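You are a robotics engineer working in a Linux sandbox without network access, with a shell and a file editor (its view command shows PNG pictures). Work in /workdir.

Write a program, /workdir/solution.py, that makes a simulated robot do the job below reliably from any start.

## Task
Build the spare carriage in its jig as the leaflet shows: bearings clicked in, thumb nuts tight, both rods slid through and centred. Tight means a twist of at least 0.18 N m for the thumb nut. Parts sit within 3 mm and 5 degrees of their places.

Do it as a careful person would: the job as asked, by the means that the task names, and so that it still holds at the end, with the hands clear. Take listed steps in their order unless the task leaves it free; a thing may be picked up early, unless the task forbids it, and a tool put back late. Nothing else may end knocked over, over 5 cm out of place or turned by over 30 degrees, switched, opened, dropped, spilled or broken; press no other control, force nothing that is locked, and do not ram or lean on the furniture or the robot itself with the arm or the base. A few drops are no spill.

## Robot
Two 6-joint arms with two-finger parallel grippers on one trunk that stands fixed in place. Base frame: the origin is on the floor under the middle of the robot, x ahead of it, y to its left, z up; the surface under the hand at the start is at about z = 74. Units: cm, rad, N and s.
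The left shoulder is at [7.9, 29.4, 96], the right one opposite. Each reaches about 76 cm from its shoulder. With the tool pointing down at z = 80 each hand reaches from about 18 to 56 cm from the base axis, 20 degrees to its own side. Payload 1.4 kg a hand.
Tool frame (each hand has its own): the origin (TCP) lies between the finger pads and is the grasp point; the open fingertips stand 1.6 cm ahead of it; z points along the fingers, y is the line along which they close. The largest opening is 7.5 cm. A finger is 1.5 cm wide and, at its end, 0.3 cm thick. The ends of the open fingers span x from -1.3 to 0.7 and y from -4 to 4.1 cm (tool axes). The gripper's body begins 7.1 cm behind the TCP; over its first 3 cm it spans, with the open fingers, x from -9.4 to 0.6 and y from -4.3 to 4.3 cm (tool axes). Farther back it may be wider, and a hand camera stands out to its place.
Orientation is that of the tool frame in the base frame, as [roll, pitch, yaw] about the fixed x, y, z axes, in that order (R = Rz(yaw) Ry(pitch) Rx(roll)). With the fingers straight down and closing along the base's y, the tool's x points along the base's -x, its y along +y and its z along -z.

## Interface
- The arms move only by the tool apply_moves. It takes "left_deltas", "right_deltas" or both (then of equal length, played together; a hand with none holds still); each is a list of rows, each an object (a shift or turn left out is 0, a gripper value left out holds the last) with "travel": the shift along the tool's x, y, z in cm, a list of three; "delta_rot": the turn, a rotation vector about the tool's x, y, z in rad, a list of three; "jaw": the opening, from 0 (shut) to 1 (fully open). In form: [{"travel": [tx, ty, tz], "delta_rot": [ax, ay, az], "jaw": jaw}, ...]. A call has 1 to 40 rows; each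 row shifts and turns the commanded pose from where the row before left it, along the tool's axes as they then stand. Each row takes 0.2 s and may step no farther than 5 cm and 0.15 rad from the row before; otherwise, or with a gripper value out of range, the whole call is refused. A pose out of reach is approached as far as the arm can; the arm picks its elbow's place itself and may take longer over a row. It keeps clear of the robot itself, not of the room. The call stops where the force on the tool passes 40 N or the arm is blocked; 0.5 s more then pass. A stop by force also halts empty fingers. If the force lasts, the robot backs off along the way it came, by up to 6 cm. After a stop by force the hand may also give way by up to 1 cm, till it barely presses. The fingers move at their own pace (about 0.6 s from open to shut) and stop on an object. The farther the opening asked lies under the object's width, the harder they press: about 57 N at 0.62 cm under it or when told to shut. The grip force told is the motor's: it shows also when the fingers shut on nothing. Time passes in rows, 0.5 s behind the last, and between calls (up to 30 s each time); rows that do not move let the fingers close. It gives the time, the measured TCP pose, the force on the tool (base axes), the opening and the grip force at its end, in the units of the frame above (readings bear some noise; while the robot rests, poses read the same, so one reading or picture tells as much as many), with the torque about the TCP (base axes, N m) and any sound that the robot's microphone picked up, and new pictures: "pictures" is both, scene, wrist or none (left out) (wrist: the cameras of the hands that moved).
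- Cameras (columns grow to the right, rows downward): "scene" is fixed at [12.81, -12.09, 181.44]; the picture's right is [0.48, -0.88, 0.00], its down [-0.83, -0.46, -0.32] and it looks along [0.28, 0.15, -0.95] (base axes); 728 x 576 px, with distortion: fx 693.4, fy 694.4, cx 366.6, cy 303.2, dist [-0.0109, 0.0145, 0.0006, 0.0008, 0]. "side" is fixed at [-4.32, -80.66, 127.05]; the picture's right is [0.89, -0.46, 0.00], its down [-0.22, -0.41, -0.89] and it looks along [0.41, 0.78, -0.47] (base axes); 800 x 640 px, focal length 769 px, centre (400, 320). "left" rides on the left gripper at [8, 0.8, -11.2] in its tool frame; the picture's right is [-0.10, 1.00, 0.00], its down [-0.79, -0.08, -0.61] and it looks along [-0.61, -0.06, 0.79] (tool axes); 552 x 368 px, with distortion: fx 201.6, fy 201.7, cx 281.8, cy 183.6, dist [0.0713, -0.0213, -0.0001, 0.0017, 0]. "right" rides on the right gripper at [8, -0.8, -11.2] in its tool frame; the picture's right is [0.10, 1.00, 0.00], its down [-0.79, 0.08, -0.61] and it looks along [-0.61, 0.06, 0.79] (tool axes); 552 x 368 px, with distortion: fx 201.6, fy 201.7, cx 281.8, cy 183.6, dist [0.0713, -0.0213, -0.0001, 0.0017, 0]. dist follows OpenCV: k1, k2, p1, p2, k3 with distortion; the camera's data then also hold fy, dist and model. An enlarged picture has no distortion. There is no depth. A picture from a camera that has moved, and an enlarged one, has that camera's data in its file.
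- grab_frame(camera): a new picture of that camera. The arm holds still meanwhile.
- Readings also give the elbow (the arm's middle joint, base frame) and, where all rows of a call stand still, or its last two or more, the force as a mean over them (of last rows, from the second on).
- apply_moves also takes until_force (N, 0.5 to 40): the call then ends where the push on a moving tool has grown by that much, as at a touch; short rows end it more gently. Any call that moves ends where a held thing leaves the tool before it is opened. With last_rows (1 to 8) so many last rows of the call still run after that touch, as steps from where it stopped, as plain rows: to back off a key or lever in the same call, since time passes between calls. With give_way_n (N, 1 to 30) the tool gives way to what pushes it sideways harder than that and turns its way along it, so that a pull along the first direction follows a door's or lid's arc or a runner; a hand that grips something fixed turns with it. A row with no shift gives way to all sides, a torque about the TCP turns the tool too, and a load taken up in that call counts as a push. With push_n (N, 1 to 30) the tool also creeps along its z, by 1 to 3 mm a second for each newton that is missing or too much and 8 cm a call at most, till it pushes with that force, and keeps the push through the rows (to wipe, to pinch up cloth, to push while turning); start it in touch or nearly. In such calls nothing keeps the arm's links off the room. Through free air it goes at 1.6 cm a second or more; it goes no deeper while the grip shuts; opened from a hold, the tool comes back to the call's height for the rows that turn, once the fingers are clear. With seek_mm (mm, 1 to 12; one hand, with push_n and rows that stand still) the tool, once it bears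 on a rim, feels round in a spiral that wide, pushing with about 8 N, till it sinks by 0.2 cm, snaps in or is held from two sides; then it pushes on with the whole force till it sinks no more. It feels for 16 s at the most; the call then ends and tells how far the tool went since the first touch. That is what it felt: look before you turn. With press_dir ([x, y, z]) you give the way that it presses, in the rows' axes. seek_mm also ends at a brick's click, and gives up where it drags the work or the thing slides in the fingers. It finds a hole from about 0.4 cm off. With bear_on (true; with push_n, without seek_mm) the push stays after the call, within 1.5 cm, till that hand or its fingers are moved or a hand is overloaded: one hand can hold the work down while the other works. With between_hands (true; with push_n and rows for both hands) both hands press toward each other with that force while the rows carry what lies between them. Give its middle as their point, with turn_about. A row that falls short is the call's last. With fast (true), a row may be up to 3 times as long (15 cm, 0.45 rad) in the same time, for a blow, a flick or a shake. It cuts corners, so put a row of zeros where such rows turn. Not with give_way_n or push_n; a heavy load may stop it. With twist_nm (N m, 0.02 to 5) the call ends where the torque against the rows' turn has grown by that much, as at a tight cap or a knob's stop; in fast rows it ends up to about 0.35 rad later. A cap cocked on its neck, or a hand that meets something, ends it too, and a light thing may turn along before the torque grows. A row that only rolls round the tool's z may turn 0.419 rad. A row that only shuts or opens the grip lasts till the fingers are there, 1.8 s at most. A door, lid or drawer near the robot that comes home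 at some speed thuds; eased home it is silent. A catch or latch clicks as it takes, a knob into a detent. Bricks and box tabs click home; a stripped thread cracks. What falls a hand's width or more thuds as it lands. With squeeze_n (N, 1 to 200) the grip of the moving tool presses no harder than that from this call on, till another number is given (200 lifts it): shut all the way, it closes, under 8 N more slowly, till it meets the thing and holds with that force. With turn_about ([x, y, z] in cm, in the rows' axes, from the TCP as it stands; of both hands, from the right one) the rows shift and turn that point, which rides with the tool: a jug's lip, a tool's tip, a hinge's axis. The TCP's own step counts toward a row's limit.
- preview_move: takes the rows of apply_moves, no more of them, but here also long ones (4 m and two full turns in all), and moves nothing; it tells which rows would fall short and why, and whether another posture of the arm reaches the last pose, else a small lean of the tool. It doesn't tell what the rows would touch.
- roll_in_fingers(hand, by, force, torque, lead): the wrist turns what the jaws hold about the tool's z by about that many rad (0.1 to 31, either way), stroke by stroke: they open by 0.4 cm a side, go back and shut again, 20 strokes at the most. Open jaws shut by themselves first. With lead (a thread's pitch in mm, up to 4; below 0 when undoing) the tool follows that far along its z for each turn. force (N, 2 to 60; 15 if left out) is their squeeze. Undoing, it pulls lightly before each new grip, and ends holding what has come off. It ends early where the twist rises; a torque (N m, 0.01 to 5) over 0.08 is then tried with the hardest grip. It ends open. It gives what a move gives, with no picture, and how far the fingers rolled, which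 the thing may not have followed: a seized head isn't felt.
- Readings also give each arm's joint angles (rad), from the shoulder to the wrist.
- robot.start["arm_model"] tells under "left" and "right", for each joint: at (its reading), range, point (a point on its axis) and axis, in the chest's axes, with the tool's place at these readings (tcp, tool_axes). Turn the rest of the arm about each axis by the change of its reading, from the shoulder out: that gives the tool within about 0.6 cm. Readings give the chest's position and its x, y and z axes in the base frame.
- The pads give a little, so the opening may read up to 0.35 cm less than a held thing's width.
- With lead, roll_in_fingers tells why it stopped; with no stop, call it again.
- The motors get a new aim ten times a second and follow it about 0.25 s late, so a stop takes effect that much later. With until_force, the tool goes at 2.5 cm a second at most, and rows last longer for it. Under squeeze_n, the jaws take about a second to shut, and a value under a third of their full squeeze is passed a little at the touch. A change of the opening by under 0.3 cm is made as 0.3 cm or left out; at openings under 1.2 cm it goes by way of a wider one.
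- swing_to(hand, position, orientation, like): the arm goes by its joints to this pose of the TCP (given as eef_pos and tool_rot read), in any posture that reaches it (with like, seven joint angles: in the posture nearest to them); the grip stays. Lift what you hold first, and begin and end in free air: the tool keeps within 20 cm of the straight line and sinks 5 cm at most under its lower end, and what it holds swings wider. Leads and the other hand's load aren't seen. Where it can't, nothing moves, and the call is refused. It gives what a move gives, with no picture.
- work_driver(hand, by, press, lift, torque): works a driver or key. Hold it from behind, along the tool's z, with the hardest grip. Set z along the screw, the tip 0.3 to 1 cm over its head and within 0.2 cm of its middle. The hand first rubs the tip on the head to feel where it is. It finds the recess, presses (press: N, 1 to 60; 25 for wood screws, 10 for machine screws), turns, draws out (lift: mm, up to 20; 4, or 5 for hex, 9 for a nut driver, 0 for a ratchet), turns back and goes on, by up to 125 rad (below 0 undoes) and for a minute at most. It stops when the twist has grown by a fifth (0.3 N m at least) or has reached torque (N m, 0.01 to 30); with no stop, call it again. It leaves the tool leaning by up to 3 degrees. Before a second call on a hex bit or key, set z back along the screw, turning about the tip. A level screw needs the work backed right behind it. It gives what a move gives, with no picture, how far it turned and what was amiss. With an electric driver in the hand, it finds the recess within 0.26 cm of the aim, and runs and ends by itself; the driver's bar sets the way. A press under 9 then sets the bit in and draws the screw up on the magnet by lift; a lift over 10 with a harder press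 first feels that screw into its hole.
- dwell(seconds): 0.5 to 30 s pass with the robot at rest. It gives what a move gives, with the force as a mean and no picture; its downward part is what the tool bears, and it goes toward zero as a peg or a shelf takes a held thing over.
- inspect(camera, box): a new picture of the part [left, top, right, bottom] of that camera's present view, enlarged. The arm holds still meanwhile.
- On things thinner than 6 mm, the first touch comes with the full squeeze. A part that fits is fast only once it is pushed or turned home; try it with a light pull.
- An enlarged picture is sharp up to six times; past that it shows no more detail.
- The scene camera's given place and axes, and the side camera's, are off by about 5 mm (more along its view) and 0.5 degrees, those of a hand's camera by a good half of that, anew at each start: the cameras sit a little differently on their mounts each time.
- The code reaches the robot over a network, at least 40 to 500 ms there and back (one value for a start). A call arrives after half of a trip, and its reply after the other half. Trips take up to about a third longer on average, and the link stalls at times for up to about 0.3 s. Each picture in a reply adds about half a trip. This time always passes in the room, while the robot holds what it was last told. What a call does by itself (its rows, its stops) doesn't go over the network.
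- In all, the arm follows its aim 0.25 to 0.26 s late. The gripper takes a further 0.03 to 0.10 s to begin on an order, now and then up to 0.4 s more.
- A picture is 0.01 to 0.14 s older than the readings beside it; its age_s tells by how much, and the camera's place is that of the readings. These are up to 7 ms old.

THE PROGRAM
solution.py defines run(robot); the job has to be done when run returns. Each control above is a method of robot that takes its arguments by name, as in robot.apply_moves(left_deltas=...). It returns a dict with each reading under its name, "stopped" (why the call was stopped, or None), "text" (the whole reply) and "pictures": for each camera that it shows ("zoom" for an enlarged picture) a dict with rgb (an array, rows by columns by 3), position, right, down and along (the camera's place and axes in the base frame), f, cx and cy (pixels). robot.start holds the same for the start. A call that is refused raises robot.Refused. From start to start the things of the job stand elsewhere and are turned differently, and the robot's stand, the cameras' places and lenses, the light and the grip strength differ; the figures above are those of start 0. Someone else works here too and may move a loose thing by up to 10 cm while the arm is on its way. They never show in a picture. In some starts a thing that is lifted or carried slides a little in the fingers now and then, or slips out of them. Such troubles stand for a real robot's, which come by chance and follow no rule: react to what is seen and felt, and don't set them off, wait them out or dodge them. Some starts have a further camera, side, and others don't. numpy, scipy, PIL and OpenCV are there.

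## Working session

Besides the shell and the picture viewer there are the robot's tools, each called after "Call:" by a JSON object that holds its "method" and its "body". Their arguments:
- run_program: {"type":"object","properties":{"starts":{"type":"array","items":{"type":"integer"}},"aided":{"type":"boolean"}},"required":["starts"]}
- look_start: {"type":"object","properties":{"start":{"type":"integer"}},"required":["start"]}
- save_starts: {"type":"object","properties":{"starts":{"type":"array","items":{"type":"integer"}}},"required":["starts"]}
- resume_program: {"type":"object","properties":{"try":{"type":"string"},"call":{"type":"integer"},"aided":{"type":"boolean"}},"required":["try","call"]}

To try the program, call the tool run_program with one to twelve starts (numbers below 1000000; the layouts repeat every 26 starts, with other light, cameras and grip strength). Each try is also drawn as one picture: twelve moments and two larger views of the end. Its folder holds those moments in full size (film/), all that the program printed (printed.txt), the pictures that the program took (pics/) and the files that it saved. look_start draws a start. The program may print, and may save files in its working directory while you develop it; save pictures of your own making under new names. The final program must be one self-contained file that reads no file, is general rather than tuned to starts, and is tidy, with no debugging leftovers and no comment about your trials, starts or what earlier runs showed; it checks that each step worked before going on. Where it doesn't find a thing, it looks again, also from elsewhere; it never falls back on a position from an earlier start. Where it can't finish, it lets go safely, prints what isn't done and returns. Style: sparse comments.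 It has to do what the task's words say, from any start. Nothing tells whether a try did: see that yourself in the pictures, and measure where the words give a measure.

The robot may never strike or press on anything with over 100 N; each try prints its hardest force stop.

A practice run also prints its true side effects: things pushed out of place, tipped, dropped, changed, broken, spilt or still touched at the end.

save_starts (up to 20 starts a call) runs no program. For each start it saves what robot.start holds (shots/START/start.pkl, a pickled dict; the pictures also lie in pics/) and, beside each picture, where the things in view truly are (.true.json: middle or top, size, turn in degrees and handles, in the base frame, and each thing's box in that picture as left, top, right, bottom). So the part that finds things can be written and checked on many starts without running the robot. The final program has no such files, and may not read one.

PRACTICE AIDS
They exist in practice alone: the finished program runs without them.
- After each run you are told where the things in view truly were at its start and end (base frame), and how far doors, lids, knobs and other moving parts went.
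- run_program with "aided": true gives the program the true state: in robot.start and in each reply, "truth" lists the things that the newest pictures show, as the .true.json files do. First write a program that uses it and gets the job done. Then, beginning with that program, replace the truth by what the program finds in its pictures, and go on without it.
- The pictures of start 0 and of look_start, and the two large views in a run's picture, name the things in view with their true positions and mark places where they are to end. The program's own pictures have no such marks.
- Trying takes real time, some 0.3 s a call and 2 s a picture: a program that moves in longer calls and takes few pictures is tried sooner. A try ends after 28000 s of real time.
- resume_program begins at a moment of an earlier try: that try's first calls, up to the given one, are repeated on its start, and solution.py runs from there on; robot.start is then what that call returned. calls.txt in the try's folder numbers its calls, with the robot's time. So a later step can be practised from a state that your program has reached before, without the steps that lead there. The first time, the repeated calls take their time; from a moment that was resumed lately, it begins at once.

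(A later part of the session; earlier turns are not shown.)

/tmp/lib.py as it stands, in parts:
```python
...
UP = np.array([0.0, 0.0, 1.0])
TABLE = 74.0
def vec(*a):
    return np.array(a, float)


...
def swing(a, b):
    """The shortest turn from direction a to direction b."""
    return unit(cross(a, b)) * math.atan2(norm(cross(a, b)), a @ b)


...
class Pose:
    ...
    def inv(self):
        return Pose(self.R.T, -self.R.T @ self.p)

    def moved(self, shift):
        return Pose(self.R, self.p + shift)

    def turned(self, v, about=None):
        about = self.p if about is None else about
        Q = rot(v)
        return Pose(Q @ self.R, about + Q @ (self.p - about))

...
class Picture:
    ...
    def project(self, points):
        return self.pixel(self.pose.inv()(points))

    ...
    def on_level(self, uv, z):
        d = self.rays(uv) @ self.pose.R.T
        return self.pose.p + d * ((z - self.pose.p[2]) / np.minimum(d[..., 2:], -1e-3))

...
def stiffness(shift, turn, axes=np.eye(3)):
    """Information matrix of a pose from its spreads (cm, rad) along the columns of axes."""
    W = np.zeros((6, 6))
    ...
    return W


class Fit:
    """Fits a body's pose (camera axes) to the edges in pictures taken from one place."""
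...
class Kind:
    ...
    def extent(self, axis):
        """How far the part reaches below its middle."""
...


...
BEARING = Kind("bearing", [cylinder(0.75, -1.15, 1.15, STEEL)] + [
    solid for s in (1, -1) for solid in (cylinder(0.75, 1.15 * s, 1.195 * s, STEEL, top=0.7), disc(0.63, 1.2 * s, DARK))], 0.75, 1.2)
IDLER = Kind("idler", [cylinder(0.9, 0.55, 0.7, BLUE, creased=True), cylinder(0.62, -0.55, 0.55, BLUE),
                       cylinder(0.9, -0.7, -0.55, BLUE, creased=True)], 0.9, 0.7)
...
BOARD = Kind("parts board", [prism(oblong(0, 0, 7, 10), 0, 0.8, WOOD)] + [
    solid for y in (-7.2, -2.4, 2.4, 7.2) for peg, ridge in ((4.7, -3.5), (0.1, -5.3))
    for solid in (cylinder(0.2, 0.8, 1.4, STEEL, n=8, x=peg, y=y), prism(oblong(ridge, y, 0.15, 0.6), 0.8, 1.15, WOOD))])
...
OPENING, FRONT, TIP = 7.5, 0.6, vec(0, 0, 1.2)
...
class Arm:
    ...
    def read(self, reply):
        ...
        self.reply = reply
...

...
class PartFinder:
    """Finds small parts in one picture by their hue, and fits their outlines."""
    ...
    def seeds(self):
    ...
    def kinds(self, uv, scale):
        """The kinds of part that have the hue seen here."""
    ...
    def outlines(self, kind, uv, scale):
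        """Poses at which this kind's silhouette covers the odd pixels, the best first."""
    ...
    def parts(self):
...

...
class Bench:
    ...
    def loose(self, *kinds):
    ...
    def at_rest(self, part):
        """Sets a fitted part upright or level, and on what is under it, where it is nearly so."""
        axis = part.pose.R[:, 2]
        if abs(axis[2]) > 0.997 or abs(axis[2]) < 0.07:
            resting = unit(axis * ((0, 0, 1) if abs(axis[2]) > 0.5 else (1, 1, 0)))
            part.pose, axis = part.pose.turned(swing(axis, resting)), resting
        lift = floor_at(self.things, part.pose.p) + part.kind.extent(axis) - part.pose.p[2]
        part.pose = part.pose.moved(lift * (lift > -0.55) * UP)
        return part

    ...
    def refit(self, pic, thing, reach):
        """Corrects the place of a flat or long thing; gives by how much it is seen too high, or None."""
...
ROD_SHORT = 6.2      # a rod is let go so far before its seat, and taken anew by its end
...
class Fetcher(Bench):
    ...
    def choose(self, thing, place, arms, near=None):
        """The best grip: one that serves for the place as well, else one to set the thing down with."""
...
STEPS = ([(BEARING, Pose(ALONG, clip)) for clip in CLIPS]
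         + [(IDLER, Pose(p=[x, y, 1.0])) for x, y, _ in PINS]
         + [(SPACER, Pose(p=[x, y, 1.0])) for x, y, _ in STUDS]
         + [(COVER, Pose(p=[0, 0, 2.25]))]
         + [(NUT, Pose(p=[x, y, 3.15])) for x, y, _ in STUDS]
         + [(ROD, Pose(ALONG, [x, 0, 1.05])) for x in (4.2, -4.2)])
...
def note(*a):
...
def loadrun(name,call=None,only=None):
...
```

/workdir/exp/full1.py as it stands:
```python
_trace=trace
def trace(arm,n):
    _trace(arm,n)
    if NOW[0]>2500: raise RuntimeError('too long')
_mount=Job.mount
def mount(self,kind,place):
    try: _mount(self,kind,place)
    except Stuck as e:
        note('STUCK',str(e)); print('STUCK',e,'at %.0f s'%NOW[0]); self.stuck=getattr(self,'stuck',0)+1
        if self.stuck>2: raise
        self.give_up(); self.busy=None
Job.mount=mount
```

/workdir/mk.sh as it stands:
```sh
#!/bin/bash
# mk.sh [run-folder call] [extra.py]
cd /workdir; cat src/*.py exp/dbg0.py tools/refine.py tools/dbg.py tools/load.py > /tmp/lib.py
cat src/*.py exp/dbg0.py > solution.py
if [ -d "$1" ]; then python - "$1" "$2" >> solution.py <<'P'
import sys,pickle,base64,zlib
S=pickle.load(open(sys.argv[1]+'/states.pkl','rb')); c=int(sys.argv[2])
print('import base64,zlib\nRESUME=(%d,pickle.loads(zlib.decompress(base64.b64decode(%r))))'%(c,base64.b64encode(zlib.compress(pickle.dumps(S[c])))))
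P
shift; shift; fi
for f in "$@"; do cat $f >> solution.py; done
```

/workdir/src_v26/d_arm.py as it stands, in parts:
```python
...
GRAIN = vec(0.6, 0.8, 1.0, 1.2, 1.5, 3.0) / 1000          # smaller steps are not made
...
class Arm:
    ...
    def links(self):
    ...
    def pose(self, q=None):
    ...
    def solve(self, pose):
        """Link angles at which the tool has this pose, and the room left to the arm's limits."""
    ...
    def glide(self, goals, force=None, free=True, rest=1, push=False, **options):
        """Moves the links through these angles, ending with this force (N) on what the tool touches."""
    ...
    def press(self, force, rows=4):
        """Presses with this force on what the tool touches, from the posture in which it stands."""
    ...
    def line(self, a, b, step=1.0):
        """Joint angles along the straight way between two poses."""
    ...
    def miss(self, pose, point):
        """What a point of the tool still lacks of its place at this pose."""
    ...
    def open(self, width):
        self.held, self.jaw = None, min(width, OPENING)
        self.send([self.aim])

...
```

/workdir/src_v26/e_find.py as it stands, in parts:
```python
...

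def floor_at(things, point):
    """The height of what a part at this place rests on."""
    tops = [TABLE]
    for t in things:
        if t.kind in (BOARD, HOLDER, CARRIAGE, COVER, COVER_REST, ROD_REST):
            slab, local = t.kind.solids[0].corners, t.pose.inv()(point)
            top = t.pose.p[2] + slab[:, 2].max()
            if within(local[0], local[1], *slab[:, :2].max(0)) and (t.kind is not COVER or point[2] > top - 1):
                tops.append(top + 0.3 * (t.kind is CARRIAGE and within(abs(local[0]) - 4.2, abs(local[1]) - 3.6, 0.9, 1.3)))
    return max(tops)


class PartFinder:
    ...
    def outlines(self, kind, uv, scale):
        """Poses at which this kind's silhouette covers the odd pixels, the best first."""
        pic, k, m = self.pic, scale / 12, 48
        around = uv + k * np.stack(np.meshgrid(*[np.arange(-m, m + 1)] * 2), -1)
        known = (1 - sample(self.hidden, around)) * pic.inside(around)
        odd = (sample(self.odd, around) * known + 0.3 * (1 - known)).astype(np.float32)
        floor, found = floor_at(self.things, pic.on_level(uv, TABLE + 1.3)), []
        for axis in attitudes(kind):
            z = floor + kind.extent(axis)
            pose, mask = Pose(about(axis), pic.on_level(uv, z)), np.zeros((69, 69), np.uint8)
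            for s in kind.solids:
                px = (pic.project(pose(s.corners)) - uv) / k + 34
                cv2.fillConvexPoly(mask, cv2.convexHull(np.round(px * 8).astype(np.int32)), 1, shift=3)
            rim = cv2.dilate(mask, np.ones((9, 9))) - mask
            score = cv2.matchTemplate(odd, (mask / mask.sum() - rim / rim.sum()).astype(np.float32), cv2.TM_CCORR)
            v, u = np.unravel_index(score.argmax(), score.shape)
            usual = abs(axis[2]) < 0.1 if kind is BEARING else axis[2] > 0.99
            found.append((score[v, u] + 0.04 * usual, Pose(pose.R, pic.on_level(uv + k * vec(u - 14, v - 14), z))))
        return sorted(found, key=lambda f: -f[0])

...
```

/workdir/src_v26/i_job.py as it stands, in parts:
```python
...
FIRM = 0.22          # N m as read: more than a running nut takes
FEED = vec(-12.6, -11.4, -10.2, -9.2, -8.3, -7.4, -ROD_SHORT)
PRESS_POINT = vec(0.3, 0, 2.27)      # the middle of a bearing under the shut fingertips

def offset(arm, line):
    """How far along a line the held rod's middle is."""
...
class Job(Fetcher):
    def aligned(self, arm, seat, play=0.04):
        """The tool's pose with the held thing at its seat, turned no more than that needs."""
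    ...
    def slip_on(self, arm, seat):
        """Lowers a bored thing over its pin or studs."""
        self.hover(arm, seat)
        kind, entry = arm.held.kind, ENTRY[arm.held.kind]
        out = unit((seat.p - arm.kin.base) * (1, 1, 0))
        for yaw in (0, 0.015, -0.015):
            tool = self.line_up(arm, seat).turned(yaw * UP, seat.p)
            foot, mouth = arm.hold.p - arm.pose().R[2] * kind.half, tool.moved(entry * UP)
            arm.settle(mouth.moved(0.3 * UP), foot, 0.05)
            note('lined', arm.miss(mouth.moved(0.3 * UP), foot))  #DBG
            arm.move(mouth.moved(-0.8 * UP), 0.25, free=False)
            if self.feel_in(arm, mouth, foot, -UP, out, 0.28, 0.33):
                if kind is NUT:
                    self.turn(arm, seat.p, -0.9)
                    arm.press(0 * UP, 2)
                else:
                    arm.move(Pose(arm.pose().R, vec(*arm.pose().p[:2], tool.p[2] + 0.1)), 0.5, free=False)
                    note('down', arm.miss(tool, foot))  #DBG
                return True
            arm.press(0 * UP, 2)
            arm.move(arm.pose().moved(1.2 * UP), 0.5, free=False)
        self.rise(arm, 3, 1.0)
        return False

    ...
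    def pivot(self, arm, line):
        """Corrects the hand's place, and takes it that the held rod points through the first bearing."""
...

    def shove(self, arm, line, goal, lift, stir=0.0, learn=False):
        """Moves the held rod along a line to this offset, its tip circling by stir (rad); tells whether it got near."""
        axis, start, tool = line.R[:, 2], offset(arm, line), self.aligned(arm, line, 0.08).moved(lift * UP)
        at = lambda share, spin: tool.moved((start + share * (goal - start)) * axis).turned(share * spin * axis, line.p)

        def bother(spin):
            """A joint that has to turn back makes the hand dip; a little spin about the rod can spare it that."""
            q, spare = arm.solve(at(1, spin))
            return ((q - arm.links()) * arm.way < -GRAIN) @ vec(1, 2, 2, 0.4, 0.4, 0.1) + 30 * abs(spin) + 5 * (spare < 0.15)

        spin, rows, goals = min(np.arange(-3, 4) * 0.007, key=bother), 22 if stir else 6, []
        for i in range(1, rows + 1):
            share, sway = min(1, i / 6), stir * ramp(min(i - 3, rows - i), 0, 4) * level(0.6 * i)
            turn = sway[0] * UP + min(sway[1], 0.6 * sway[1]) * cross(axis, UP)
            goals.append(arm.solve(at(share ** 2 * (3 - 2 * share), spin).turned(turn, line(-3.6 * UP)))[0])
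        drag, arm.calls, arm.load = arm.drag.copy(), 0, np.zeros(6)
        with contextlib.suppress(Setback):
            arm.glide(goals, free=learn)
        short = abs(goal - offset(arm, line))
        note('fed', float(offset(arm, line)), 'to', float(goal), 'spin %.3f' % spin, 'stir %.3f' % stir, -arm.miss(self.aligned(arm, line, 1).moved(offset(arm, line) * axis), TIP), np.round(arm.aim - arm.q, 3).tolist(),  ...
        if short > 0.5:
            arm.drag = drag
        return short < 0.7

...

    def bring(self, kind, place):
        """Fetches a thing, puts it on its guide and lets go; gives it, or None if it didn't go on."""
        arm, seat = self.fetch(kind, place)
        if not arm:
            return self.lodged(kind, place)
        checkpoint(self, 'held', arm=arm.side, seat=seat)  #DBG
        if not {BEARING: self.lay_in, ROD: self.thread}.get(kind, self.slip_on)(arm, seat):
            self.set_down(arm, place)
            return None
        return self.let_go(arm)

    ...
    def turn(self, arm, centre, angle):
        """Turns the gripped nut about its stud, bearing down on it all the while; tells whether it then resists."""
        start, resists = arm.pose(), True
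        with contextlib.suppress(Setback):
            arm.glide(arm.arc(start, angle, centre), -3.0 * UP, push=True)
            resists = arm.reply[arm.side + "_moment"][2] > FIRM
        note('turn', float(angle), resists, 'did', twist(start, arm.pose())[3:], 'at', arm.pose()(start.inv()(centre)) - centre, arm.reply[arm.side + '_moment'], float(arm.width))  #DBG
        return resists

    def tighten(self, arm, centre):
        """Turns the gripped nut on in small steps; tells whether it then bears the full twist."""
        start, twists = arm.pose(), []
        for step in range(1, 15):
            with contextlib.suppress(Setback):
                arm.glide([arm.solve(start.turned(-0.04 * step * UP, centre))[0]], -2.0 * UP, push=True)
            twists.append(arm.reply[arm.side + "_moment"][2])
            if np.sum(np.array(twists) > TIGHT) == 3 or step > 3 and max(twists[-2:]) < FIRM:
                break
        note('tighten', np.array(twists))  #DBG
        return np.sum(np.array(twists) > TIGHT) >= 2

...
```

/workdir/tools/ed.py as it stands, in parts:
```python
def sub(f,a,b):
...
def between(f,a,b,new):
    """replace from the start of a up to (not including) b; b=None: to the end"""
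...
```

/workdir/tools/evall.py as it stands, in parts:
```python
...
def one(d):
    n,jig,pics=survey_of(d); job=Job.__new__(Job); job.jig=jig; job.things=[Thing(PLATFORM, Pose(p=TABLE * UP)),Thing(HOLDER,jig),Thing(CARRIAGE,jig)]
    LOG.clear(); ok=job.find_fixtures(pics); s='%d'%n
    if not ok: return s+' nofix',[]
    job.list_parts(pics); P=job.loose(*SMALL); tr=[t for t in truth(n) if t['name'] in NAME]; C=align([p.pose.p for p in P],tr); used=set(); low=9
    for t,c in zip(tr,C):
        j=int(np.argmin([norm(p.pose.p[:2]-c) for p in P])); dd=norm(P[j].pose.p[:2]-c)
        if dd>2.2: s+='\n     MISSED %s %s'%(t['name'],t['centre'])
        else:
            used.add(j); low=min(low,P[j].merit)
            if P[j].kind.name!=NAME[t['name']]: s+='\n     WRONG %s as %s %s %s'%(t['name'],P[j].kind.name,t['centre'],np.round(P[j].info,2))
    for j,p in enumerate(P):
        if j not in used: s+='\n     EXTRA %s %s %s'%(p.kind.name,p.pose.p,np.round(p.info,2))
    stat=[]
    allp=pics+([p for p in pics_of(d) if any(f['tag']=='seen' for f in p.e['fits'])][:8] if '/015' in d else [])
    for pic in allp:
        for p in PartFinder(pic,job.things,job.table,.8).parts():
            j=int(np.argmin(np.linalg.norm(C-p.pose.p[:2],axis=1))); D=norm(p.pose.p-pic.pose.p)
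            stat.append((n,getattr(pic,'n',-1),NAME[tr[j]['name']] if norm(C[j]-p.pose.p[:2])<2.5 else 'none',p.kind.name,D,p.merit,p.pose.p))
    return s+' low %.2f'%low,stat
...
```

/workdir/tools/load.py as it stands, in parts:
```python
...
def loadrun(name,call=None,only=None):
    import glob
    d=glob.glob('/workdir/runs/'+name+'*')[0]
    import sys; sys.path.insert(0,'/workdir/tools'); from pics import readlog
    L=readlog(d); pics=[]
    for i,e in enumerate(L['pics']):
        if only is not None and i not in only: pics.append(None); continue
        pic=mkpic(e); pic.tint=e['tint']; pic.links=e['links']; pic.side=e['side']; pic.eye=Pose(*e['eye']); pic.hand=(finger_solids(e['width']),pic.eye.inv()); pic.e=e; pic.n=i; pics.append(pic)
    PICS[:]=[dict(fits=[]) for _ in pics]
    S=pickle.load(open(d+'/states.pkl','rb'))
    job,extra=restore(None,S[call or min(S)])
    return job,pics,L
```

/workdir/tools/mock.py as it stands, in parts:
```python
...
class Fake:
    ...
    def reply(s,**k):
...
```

```bash
cd /workdir && grep -l "crack" runs/*/log.txt | head; cat > /tmp/e.py <<'E'
import sys; sys.path.insert(0,'/workdir/tools')
from ed import sub, between
f='src/i_job.py'
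sub(f,'FEED = vec(-12.6, -11.4, -10.2, -9.2, -8.3, -7.4, -ROD_SHORT)','FEED = vec(-12.6, -11.4, -10.2, -9.2, -8.3, -7.6)      # offsets of a rod on its way to the second bearing')
between(f,'    def shove(self','    def bring(self','''    def shove(self, arm, line, goal, lift, force=0, learn=False):
        """Moves the held rod along a line to this offset, with this much more force; tells whether it got near."""
        axis, start, tool = line.R[:, 2], offset(arm, line), self.aligned(arm, line, 0.08).moved(lift * UP)
        at = lambda share, spin: tool.moved((start + share * (goal - start)) * axis).turned(share * spin * axis, line.p)

        def bother(spin):
            """A joint that has to turn back makes the hand dip; a little spin about the rod can spare it that."""
            q, spare = arm.solve(at(1, spin))
            return ((q - arm.links()) * arm.way < -GRAIN) @ vec(1, 2, 2, 0.4, 0.4, 0.1) + 30 * abs(spin) + 5 * (spare < 0.15)

        spin = min(np.arange(-3, 4) * 0.007, key=bother)
        goals = [arm.solve(at(share ** 2 * (3 - 2 * share), spin))[0] for share in np.arange(1, 7) / 6]
        drag, arm.calls, arm.load = arm.drag.copy(), 0, np.zeros(6)
        with contextlib.suppress(Setback):
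            arm.glide(goals, force * axis if force else None, learn)
        short = abs(goal - offset(arm, line))
        note('fed', float(offset(arm, line)), 'to', float(goal), 'spin %.3f' % spin, 'force %.1f' % force, -arm.miss(self.aligned(arm, line, 1).moved(offset(arm, line) * axis), TIP), np.round(arm.aim - arm.q, 3).tolist(), arm.reply[arm.side + '_ft_force'], arm.reply[arm.side + '_moment'], arm.heard)  #DBG
        if short > 0.5:
            arm.drag = drag
        return short < 0.5

    def nudge(self, arm, line, lift):
        """Works the rod's tip into the second bearing by force; a goal far ahead would cant and jam it."""
        force = 1
        while force < 6 and offset(arm, line) < -ROD_IN:
            before = offset(arm, line)
            self.shove(arm, line, before + 0.3, lift, force)
            force = force + 1 if offset(arm, line) < before + 0.2 else 1
        return offset(arm, line) >= -ROD_IN

    def feed(self, arm, line):
        """Slides the held rod on into the second bearing; where it sticks, draws back and aims anew, and at last draws it out."""
        drag = arm.drag.copy()
        for lift in (0.08, -0.03, 0.15, 0.03):
            self.pivot(arm, line)
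            for goal in FEED[FEED > offset(arm, line) + 0.4]:
                if not self.shove(arm, line, goal, lift, learn=True):
                    break
                if goal in FEED[[2, 4]]:
                    self.pivot(arm, line)
            through = self.nudge(arm, line, lift)
            if through:
                self.shove(arm, line, max(-ROD_SHORT, offset(arm, line) + 0.15), 0.05)
                break
            for back in (0.4, 0.8):
                self.shove(arm, line, max(offset(arm, line) - back, FEED[0] - 1), 0.12)
        for goal in [] if through else FEED[FEED < offset(arm, line)][::-1]:
            self.shove(arm, line, goal - 0.6, 0.1, learn=True)
        arm.drag = drag
        arm.press(0 * UP, 2)
        return through

''')
sub(f,"PRESS_POINT =","ROD_IN = 6.6         # a rod so far from its seat is surely past the second bearing's mouth\nPRESS_POINT =")
sub(f,"angle, centre), -3.0 * UP, push=True)","angle, centre), -5.0 * UP, push=True)")
sub(f,"centre))[0]], -2.0 * UP, push=True)","centre))[0]], -3.0 * UP, push=True)")
sub(f,"or step > 3 and max(twists[-2:]) < FIRM:","or step > 4 and max(twists) < FIRM + 0.04:")
sub(f,"""            arm.press(0 * UP, 2)
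            arm.open(3.8)
""","""            arm.press(-1.2 * UP, 2)
            arm.open(3.8)
""")
sub(f,"""                    self.turn(arm, seat.p, -0.9)
                    arm.press(0 * UP, 2)
""","""                    self.turn(arm, seat.p, -0.9)
                    arm.press(-1.2 * UP, 2)
""")
f='src/d_arm.py'
sub(f,"""        self.held, self.jaw = None, min(width, OPENING)
""","""        self.held, self.jaw, self.load = None, min(width, OPENING), np.zeros(6)
""")
f='src/e_find.py'
sub(f,'def floor_at(things, point):','def floor_at(things, point, margin=0.0):')
sub(f,'*slab[:, :2].max(0))','*slab[:, :2].max(0) + margin)')
sub(f,"""            usual = abs(axis[2]) < 0.1 if kind is BEARING else axis[2] > 0.99
            found.append((score[v, u] + 0.04 * usual, Pose(pose.R, pic.on_level(uv + k * vec(u - 14, v - 14), z))))
""","""            usual, spot = abs(axis[2]) < 0.1 if kind is BEARING else axis[2] > 0.99, uv + k * vec(u - 14, v - 14)
            if not 0.1 < abs(axis[2]) < 0.99:
                z = floor_at(self.things, pic.on_level(spot, TABLE + 0.4 + kind.extent(axis)), 0.35) + kind.extent(axis)
            found.append((score[v, u] + 0.04 * usual, Pose(pose.R, pic.on_level(spot, z))))
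""")
E
python3 /tmp/e.py && ./mk.sh exp/full1.py && grep -n "ROD_SHORT\|stir" src/*.py; cat tools/ed.py
```

```text
src/h_fetch.py:8:ROD_SHORT = 6.2      # a rod is let go so far before its seat, and taken anew by its end
src/h_fetch.py:14:        return [(seat @ Pose(p=-back * UP), 2) for back in (ROD_SHORT, 11, ENTRY[ROD] + 1.5)]
src/i_job.py:199:                self.shove(arm, line, max(-ROD_SHORT, offset(arm, line) + 0.15), 0.05)
def sub(f,a,b):
    f='/workdir/src/'+f if '/' not in f else ('/workdir/'+f if f[0]!='/' else f)
    s=open(f).read(); assert s.count(a)==1,(f,s.count(a),a); open(f,'w').write(s.replace(a,b))
def between(f,a,b,new):
    """replace from the start of a up to (not including) b; b=None: to the end"""
    f='/workdir/src/'+f if '/' not in f else ('/workdir/'+f if f[0]!='/' else f)
    s=open(f).read(); assert s.count(a)==1,(f,s.count(a),a); i=s.index(a); j=s.index(b,i+1) if b else len(s)
    open(f,'w').write(s[:i]+new+s[j:])
```

```bash
cd /workdir && cat > /tmp/e.py <<'E'
import sys; sys.path.insert(0,'/workdir/tools')
from ed import sub, between
f='src/i_job.py'
between(f,'    def nudge(self','        for goal in [] if through','''    def nudge(self, arm, line, goal, lift):
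        """Works a sticking rod on to this offset by force; aiming far ahead would cant and jam it."""
        force = 1
        while force < 6 and offset(arm, line) < goal:
            before = offset(arm, line)
            self.shove(arm, line, before + 0.3, lift, force)
            force = force + 1 if offset(arm, line) < before + 0.2 else 1
        return offset(arm, line) >= goal

    def advance(self, arm, line, lift):
        self.pivot(arm, line)
        for goal in FEED[FEED > offset(arm, line) + 0.4]:
            if not (self.shove(arm, line, goal, lift, learn=True) or self.nudge(arm, line, goal - 0.3, lift)):
                return False
            if goal in FEED[[2, 4]]:
                self.pivot(arm, line)
        return self.nudge(arm, line, -ROD_IN, lift)

    def feed(self, arm, line):
        """Slides the held rod on into the second bearing; where it sticks, draws back and aims anew, and at last draws it out."""
        drag = arm.drag.copy()
        for lift in (0.08, -0.03, 0.15, 0.03):
            through = self.advance(arm, line, lift)
            if through:
                self.shove(arm, line, max(-ROD_SHORT, offset(arm, line) + 0.15), 0.05)
                break
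            for back in (0.4, 0.8):
                self.shove(arm, line, max(offset(arm, line) - back, FEED[0] - 1), 0.12)
''')
E
python3 /tmp/e.py && ./mk.sh exp/full1.py && cat > /tmp/t.py <<'E'
exec(open('/tmp/lib.py').read())
idx=[104,105,134,135,136]
job,pics,L=loadrun('026_start6261',313,only=idx)
for i in idx:
    pic=pics[i]
    for b in job.loose(BOARD): job.refit(pic,b,1.2)
    for t in PartFinder(pic,job.things,job.table).parts(): t=job.at_rest(t); print(i,t.kind.name,t.pose.p,t.pose.R[:,2],np.round(t.info,2))
E
python3 /tmp/t.py; (time python3 tools/evall.py) 2>&1 | tail -50 | cut -c1-400
```

```text
104 idler [57.52 29.44 74.7 ] [0. 0. 1.] [  0.93   0.86 149.     1.89]
104 nut [62.28 23.97 74.65] [-0.  0.  1.] [ 0.61  1.   61.    1.67]
105 idler [57.51 29.39 74.7 ] [-0.  0.  1.] [  0.93   0.96 104.     2.  ]
105 nut [61.8  24.11 74.91] [ 0.19 -0.09  0.98] [ 0.67  0.81 63.    1.65]
134 nut [62.17 23.92 74.65] [-0. -0.  1.] [ 0.85  0.98 87.    2.02]
134 idler [57.59 29.35 74.7 ] [-0.  0.  1.] [ 0.89  0.92 97.    1.91]
135 idler [57.46 29.39 75.28] [-0.  0.  1.] [  0.93   0.94 110.     1.97]
135 nut [62.34 23.88 74.65] [-0. -0.  1.] [ 0.61  1.   54.    1.62]
136 idler [57.57 29.43 74.7 ] [0. 0. 1.] [  0.94   0.97 100.     2.01]
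136 nut [62.32 23.96 74.65] [-0. -0.  1.] [ 0.6  1.  60.   1.6]
multiprocessing.pool.RemoteTraceback: 
"""
Traceback (most recent call last):
  File "/workdir/tools/evall.py", line 7, in one
    job.list_parts(pics); P=job.loose(*SMALL); tr=[t for t in truth(n) if t['name'] in NAME]; C=align([p.pose.p for p in P],tr); used=set(); low=9
    ~~~~~~~~~~~~~~^^^^^^
  File "<string>", line 1656, in list_parts
  File "<string>", line 1468, in prune
  File "<string>", line 1463, in likeliest
  File "<string>", line 1463, in <lambda>
  File "<string>", line 1459, in failed
AttributeError: 'Job' object has no attribute 'failures'
"""

The above exception was the direct cause of the following exception:

Traceback (most recent call last):
  File "/workdir/tools/evall.py", line 25, in <module>
    for s,st in p.map(one,[d for d in ALL if '/015' in d or len(sys.argv)>1]): print(s); S+=st
                ~~~~~^^^^^^^^^^^^^^^^^^^^^^^^^^^^^^^^^^^^^^^^^^^^^^^^^^^^^^^^
AttributeError: 'Job' object has no attribute 'failures'

real	0m31.509s
user	0m58.193s
sys	0m1.556s
```

```bash
cd /workdir && sed -i 's/job.jig=jig; job.things/job.jig=jig; job.failures=[]; job.things/' tools/evall.py && cat > /tmp/t.py <<'E'
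exec(open('/tmp/lib.py').read())
idx=[104,105,134,135,136]
job,pics,L=loadrun('026_start6261',313,only=idx)
print(BOARD.solids[0].corners.max(0))
for i in idx:
    pic=pics[i]
    for b in job.loose(BOARD): job.refit(pic,b,1.2)
    F=PartFinder(pic,job.things,job.table)
    for s in F.seeds():
        uv=pic.project(s); scale=pic.f/pic.pose.inv()(s)[2]
        if F.kinds(uv,scale)==[IDLER]:
            for sc,p in F.outlines(IDLER,uv,scale)[:2]:
                u=pic.project(p.p); print(i,round(sc,2),p.p,p.R[:,2],[b.pose.inv()(pic.on_level(u,TABLE+z))[:2] for z in (0.7,1.1,1.5)], 'cam',b.pose.inv()(pic.pose.p))
                for z in (0.7,1.5):
                    firm = stiffness(vec(0.5, 0.5, 0.3), 0.15, pic.pose.R.T)
                    fit=Fit([pic],IDLER.solids,pic.pose.inv()@Pose(p.R,pic.on_level(u,TABLE+z)),firm,F.others,spacing=max(1.5,scale/12),reaches=(max(3, 0.3 * scale), max(2.5, 0.12 * scale), 2.5))
                    print('     ',z,b.pose.inv()((pic.pose@fit.pose).p),round(fit.support,2),fit.count)
E
python3 /tmp/t.py
```

```text
[ 7.  10.   0.8]
104 0.93 [57.26 29.46 75.5 ] [0. 0. 1.] [array([7.5 , 9.24]), array([7.2 , 9.26]), array([6.89, 9.28])] cam [-5.17 10.1  17.35]
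      0.7 [7.21 9.26 1.12] 0.97 100
      1.5 [7.15 9.26 1.19] 0.86 149
104 0.85 [57.11 29.48 75.7 ] [1. 0. 0.] [array([7.5 , 9.24]), array([7.2 , 9.26]), array([6.89, 9.28])] cam [-5.17 10.1  17.35]
      0.7 [7.65 9.25 0.62] 0.43 122
      1.5 [7.11 9.28 1.27] 0.42 130
105 0.93 [57.28 29.38 75.5 ] [0. 0. 1.] [array([7.53, 9.21]), array([7.23, 9.23]), array([6.93, 9.25])] cam [-5.07 10.1  17.38]
      0.7 [7.22 9.26 1.11] 0.96 101
      1.5 [7.16 9.26 1.18] 0.96 104
105 0.84 [57.13 29.39 75.7 ] [1. 0. 0.] [array([7.53, 9.21]), array([7.23, 9.23]), array([6.93, 9.25])] cam [-5.07 10.1  17.38]
      0.7 [7.61 9.24 0.65] 0.4 121
      1.5 [7.16 9.26 1.2 ] 0.35 126
134 0.89 [57.94 29.26 74.7 ] [0. 0. 1.] [array([7.75, 9.08]), array([7.4 , 9.11]), array([7.06, 9.15])] cam [-5.15 10.42 15.68]
      0.7 [7.39 9.16 1.11] 0.92 97
      1.5 [7.33 9.17 1.18] 0.81 155
134 0.85 [57.09 29.44 75.7 ] [1. 0. 0.] [array([7.76, 9.16]), array([7.41, 9.2 ]), array([7.07, 9.23])] cam [-5.15 10.42 15.68]
      0.7 [7.9  9.15 0.58] 0.44 117
      1.5 [7.07 9.23 1.45] 0.45 124
135 0.93 [57.28 29.38 75.5 ] [0. 0. 1.] [array([7.49, 9.12]), array([7.19, 9.14]), array([6.88, 9.16])] cam [-5.2  10.02 17.37]
      0.7 [7.17 9.17 1.16] 0.98 95
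      1.5 [7.06 9.18 1.28] 0.94 110
135 0.84 [57.66 29.34 75.13] [-0.85  0.    0.53] [array([7.59, 9.11]), array([7.29, 9.13]), array([6.98, 9.15])] cam [-5.2  10.02 17.37]
      0.7 [7.71 9.17 0.57] 0.41 103
      1.5 [6.89 9.19 1.55] 0.47 137
136 0.94 [57.87 29.41 74.7 ] [0. 0. 1.] [array([7.68, 9.16]), array([7.38, 9.18]), array([7.08, 9.2 ])] cam [-4.91  9.99 17.37]
      0.7 [7.39 9.17 1.14] 0.97 100
      1.5 [7.34 9.17 1.21] 0.84 147
136 0.86 [57.21 29.46 75.7 ] [1. 0. 0.] [array([7.79, 9.15]), array([7.48, 9.17]), array([7.18, 9.19])] cam [-4.91  9.99 17.37]
      0.7 [7.86 9.16 0.6 ] 0.41 118
      1.5 [6.92 9.19 1.69] 0.4 133
```

```bash
cd /workdir && cp src_v26/e_find.py src/e_find.py && cat > /tmp/e.py <<'E'
import sys; sys.path.insert(0,'/workdir/tools')
from ed import sub, between
f='src/e_find.py'
sub(f,'def floor_at(things, point):','def floor_at(things, point, margin=0.0):')
sub(f,'*slab[:, :2].max(0))','*slab[:, :2].max(0) + margin)')
f='src/g_bench.py'
sub(f,'''        axis = part.pose.R[:, 2]
        if abs(axis[2]) > 0.997''','''        axis, overhang = part.pose.R[:, 2], 0.0
        if abs(axis[2]) > 0.997''')
sub(f,'''            part.pose, axis = part.pose.turned(swing(axis, resting)), resting
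        lift = floor_at(self.things, part.pose.p) +''','''            part.pose, axis, overhang = part.pose.turned(swing(axis, resting)), resting, 0.5 * part.kind.radius
        lift = floor_at(self.things, part.pose.p, overhang) +''')
E
python3 /tmp/e.py && ./mk.sh exp/full1.py && cat > /tmp/t.py <<'E'
exec(open('/tmp/lib.py').read())
idx=[104,105,134,135,136]
job,pics,L=loadrun('026_start6261',313,only=idx)
place=job.jig@STEPS[7][1]
for i in idx:
    pic=pics[i]
    for b in job.loose(BOARD): job.refit(pic,b,1.2)
    for t in PartFinder(pic,job.things,job.table).parts():
        t=job.at_rest(t); print(i,t.kind.name,t.pose.p,t.pose.R[:,2],np.round(t.info,2))
        if t.kind is IDLER:
            job.things=[x for x in job.things if x not in job.loose(IDLER)]+[t]; print('   plan',bool(job.choose(t,place,job.arms)))
E
python3 /tmp/t.py; cat src/f_plan.py | sed -n 1,75p
```

```text
104 idler [57.58 29.43 75.5 ] [0. 0. 1.] [  0.93   0.97 100.     2.  ]
   plan True
104 nut [62.28 23.97 74.65] [-0.  0.  1.] [ 0.61  1.   61.    1.67]
105 idler [57.57 29.38 75.5 ] [0. 0. 1.] [  0.93   0.96 101.     1.99]
   plan True
105 nut [61.8  24.11 74.91] [ 0.19 -0.09  0.98] [ 0.67  0.81 63.    1.65]
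134 nut [62.17 23.92 74.65] [-0. -0.  1.] [ 0.85  0.98 87.    2.02]
134 idler [57.59 29.35 75.5 ] [-0.  0.  1.] [ 0.89  0.92 97.    1.91]
   plan True
135 idler [57.56 29.38 75.5 ] [ 0. -0.  1.] [ 0.93  0.98 95.    2.01]
   plan True
135 nut [62.34 23.88 74.65] [-0. -0.  1.] [ 0.61  1.   54.    1.62]
136 idler [57.57 29.43 75.5 ] [0. 0. 1.] [  0.94   0.97 100.     2.01]
   plan True
136 nut [62.32 23.96 74.65] [-0. -0.  1.] [ 0.6  1.  60.   1.6]


# ---------------------------------------------------------------- planning

TILTS = np.r_[-30:45:5, 44, 47, 50, 52] * RAD
CLEAR = 0.1


class Hull:
    """Several convex solids, each grown by a margin."""

    def __init__(self, solids, margins):
        self.normals = np.vstack([s.normals for s in solids]).T
        self.offsets = np.concatenate([s.offsets + m for s, m in zip(solids, margins)])
        self.starts = np.cumsum([0] + [len(s.offsets) for s in solids[:-1]])

    def distance(self, points):
        return np.maximum.reduceat(points @ self.normals - self.offsets, self.starts, 1).min(1)


class Hand:
    """The gripper with its wrist and camera, for keeping clear of things."""

    def __init__(self, sign, width):
        across = lambda side, y0, y1: Solid(*[[(x, y, z) for x, z in side] for y in (y0, y1)], DARK)
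        solids = finger_solids(width)[:4] + [
            across([(0.6, -4.5), (-6.5, -4.5), (-9.5, -5), (-9.5, -6), (0.6, -6)], -width / 2 - 2.4, width / 2 + 2.4),
            prism(oblong(-4.45, 0, 5.05, max(4.3, width / 2 + 2.8)), -8.7, -6, DARK),
            cylinder(2.9, -19, -8.7, DARK, n=8, x=-4.4),
            prism(oblong(-7.5, 0, 6, 3.3), -20, -14, DARK),
            prism(oblong(3, 0.4 * sign, 5, 0.9), -12.9, -11.7, DARK),
            across([(8.9, -11), (10.2, -12.3), (8.6, -13.9), (7, -12.3)], 0.8 * sign - 1.2, 0.8 * sign + 1.2)]
        margins = [0, 0.1, 0, 0.1, 0.3, 0.4, 0.8, 1.0, 0.4, 0.35]
        self.hull = Hull(solids, margins)
        self.corners = np.vstack([s.corners for s in solids])
        self.margins = np.repeat(margins, [len(s.corners) for s in solids])


hand_of = functools.lru_cache(None)(Hand)


class Room:
    """What the hand has to keep clear of."""

    def __init__(self, things):
        self.points = np.vstack([t.pose(t.kind.points) for t in things])
        slabs = [s.placed(t.pose) for t in things for s in t.kind.slabs]
        self.slabs = Hull(slabs, [0.0] * len(slabs))
        self.tree = spatial.cKDTree(self.points)

    def distance(self, points):
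        return min(self.gap(points).min(), self.tree.query(points)[0].min())

    def gap(self, points):
        return np.minimum(points[:, 2] - TABLE, self.slabs.distance(points))

    def clearance(self, arm, tool, width):
        hand = hand_of(arm.sign, round(width, 1))
        least = np.min(self.gap(tool(hand.corners)) - hand.margins)
        if least > 0:
            local = (self.points - tool.p) @ tool.R
            near = (np.abs(local[:, 1]) < 8) & (np.abs(local[:, 0] + 1.5) < 14) & (np.abs(local[:, 2] + 9) < 13)
            least = min(least, hand.hull.distance(local[near]).min(initial=9))
        return least

    def ease(self, arm, tool, widths, clear=CLEAR, lift=4.0, margin=SPARE):
        """How well the arm can take up this pose from above; None if it can't."""
        q, spare = arm.solve(tool)
        if spare < margin or arm.solve(tool.moved(lift * UP))[1] < margin - 0.07:
            return None
        least = 9
        for pose, width in [(tool, w) for w in widths] + [(tool.moved(1.2 * UP), widths[0])]:
            least = min(least, self.clearance(arm, pose, width))
            if least < clear:
                return None
```

```bash
cd /workdir && (time python3 tools/mock.py 021_start3120 49) 2>&1 | tail -8; ./mk.sh exp/full1.py; cp -r src src_v27
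```

```text
   887 c529 shift right [ 0.    0.57 -0.82] [0.04 6.21 0.  ]
   918 c547 CHECKPOINT end
   918 c547 travel right [ 26. -48.  98.] rise 0 least 3.09
calls 391 pics 157 t 924.2000000000438 cpu 39.45713257789612

real	0m40.248s
user	0m57.117s
sys	0m2.585s
```

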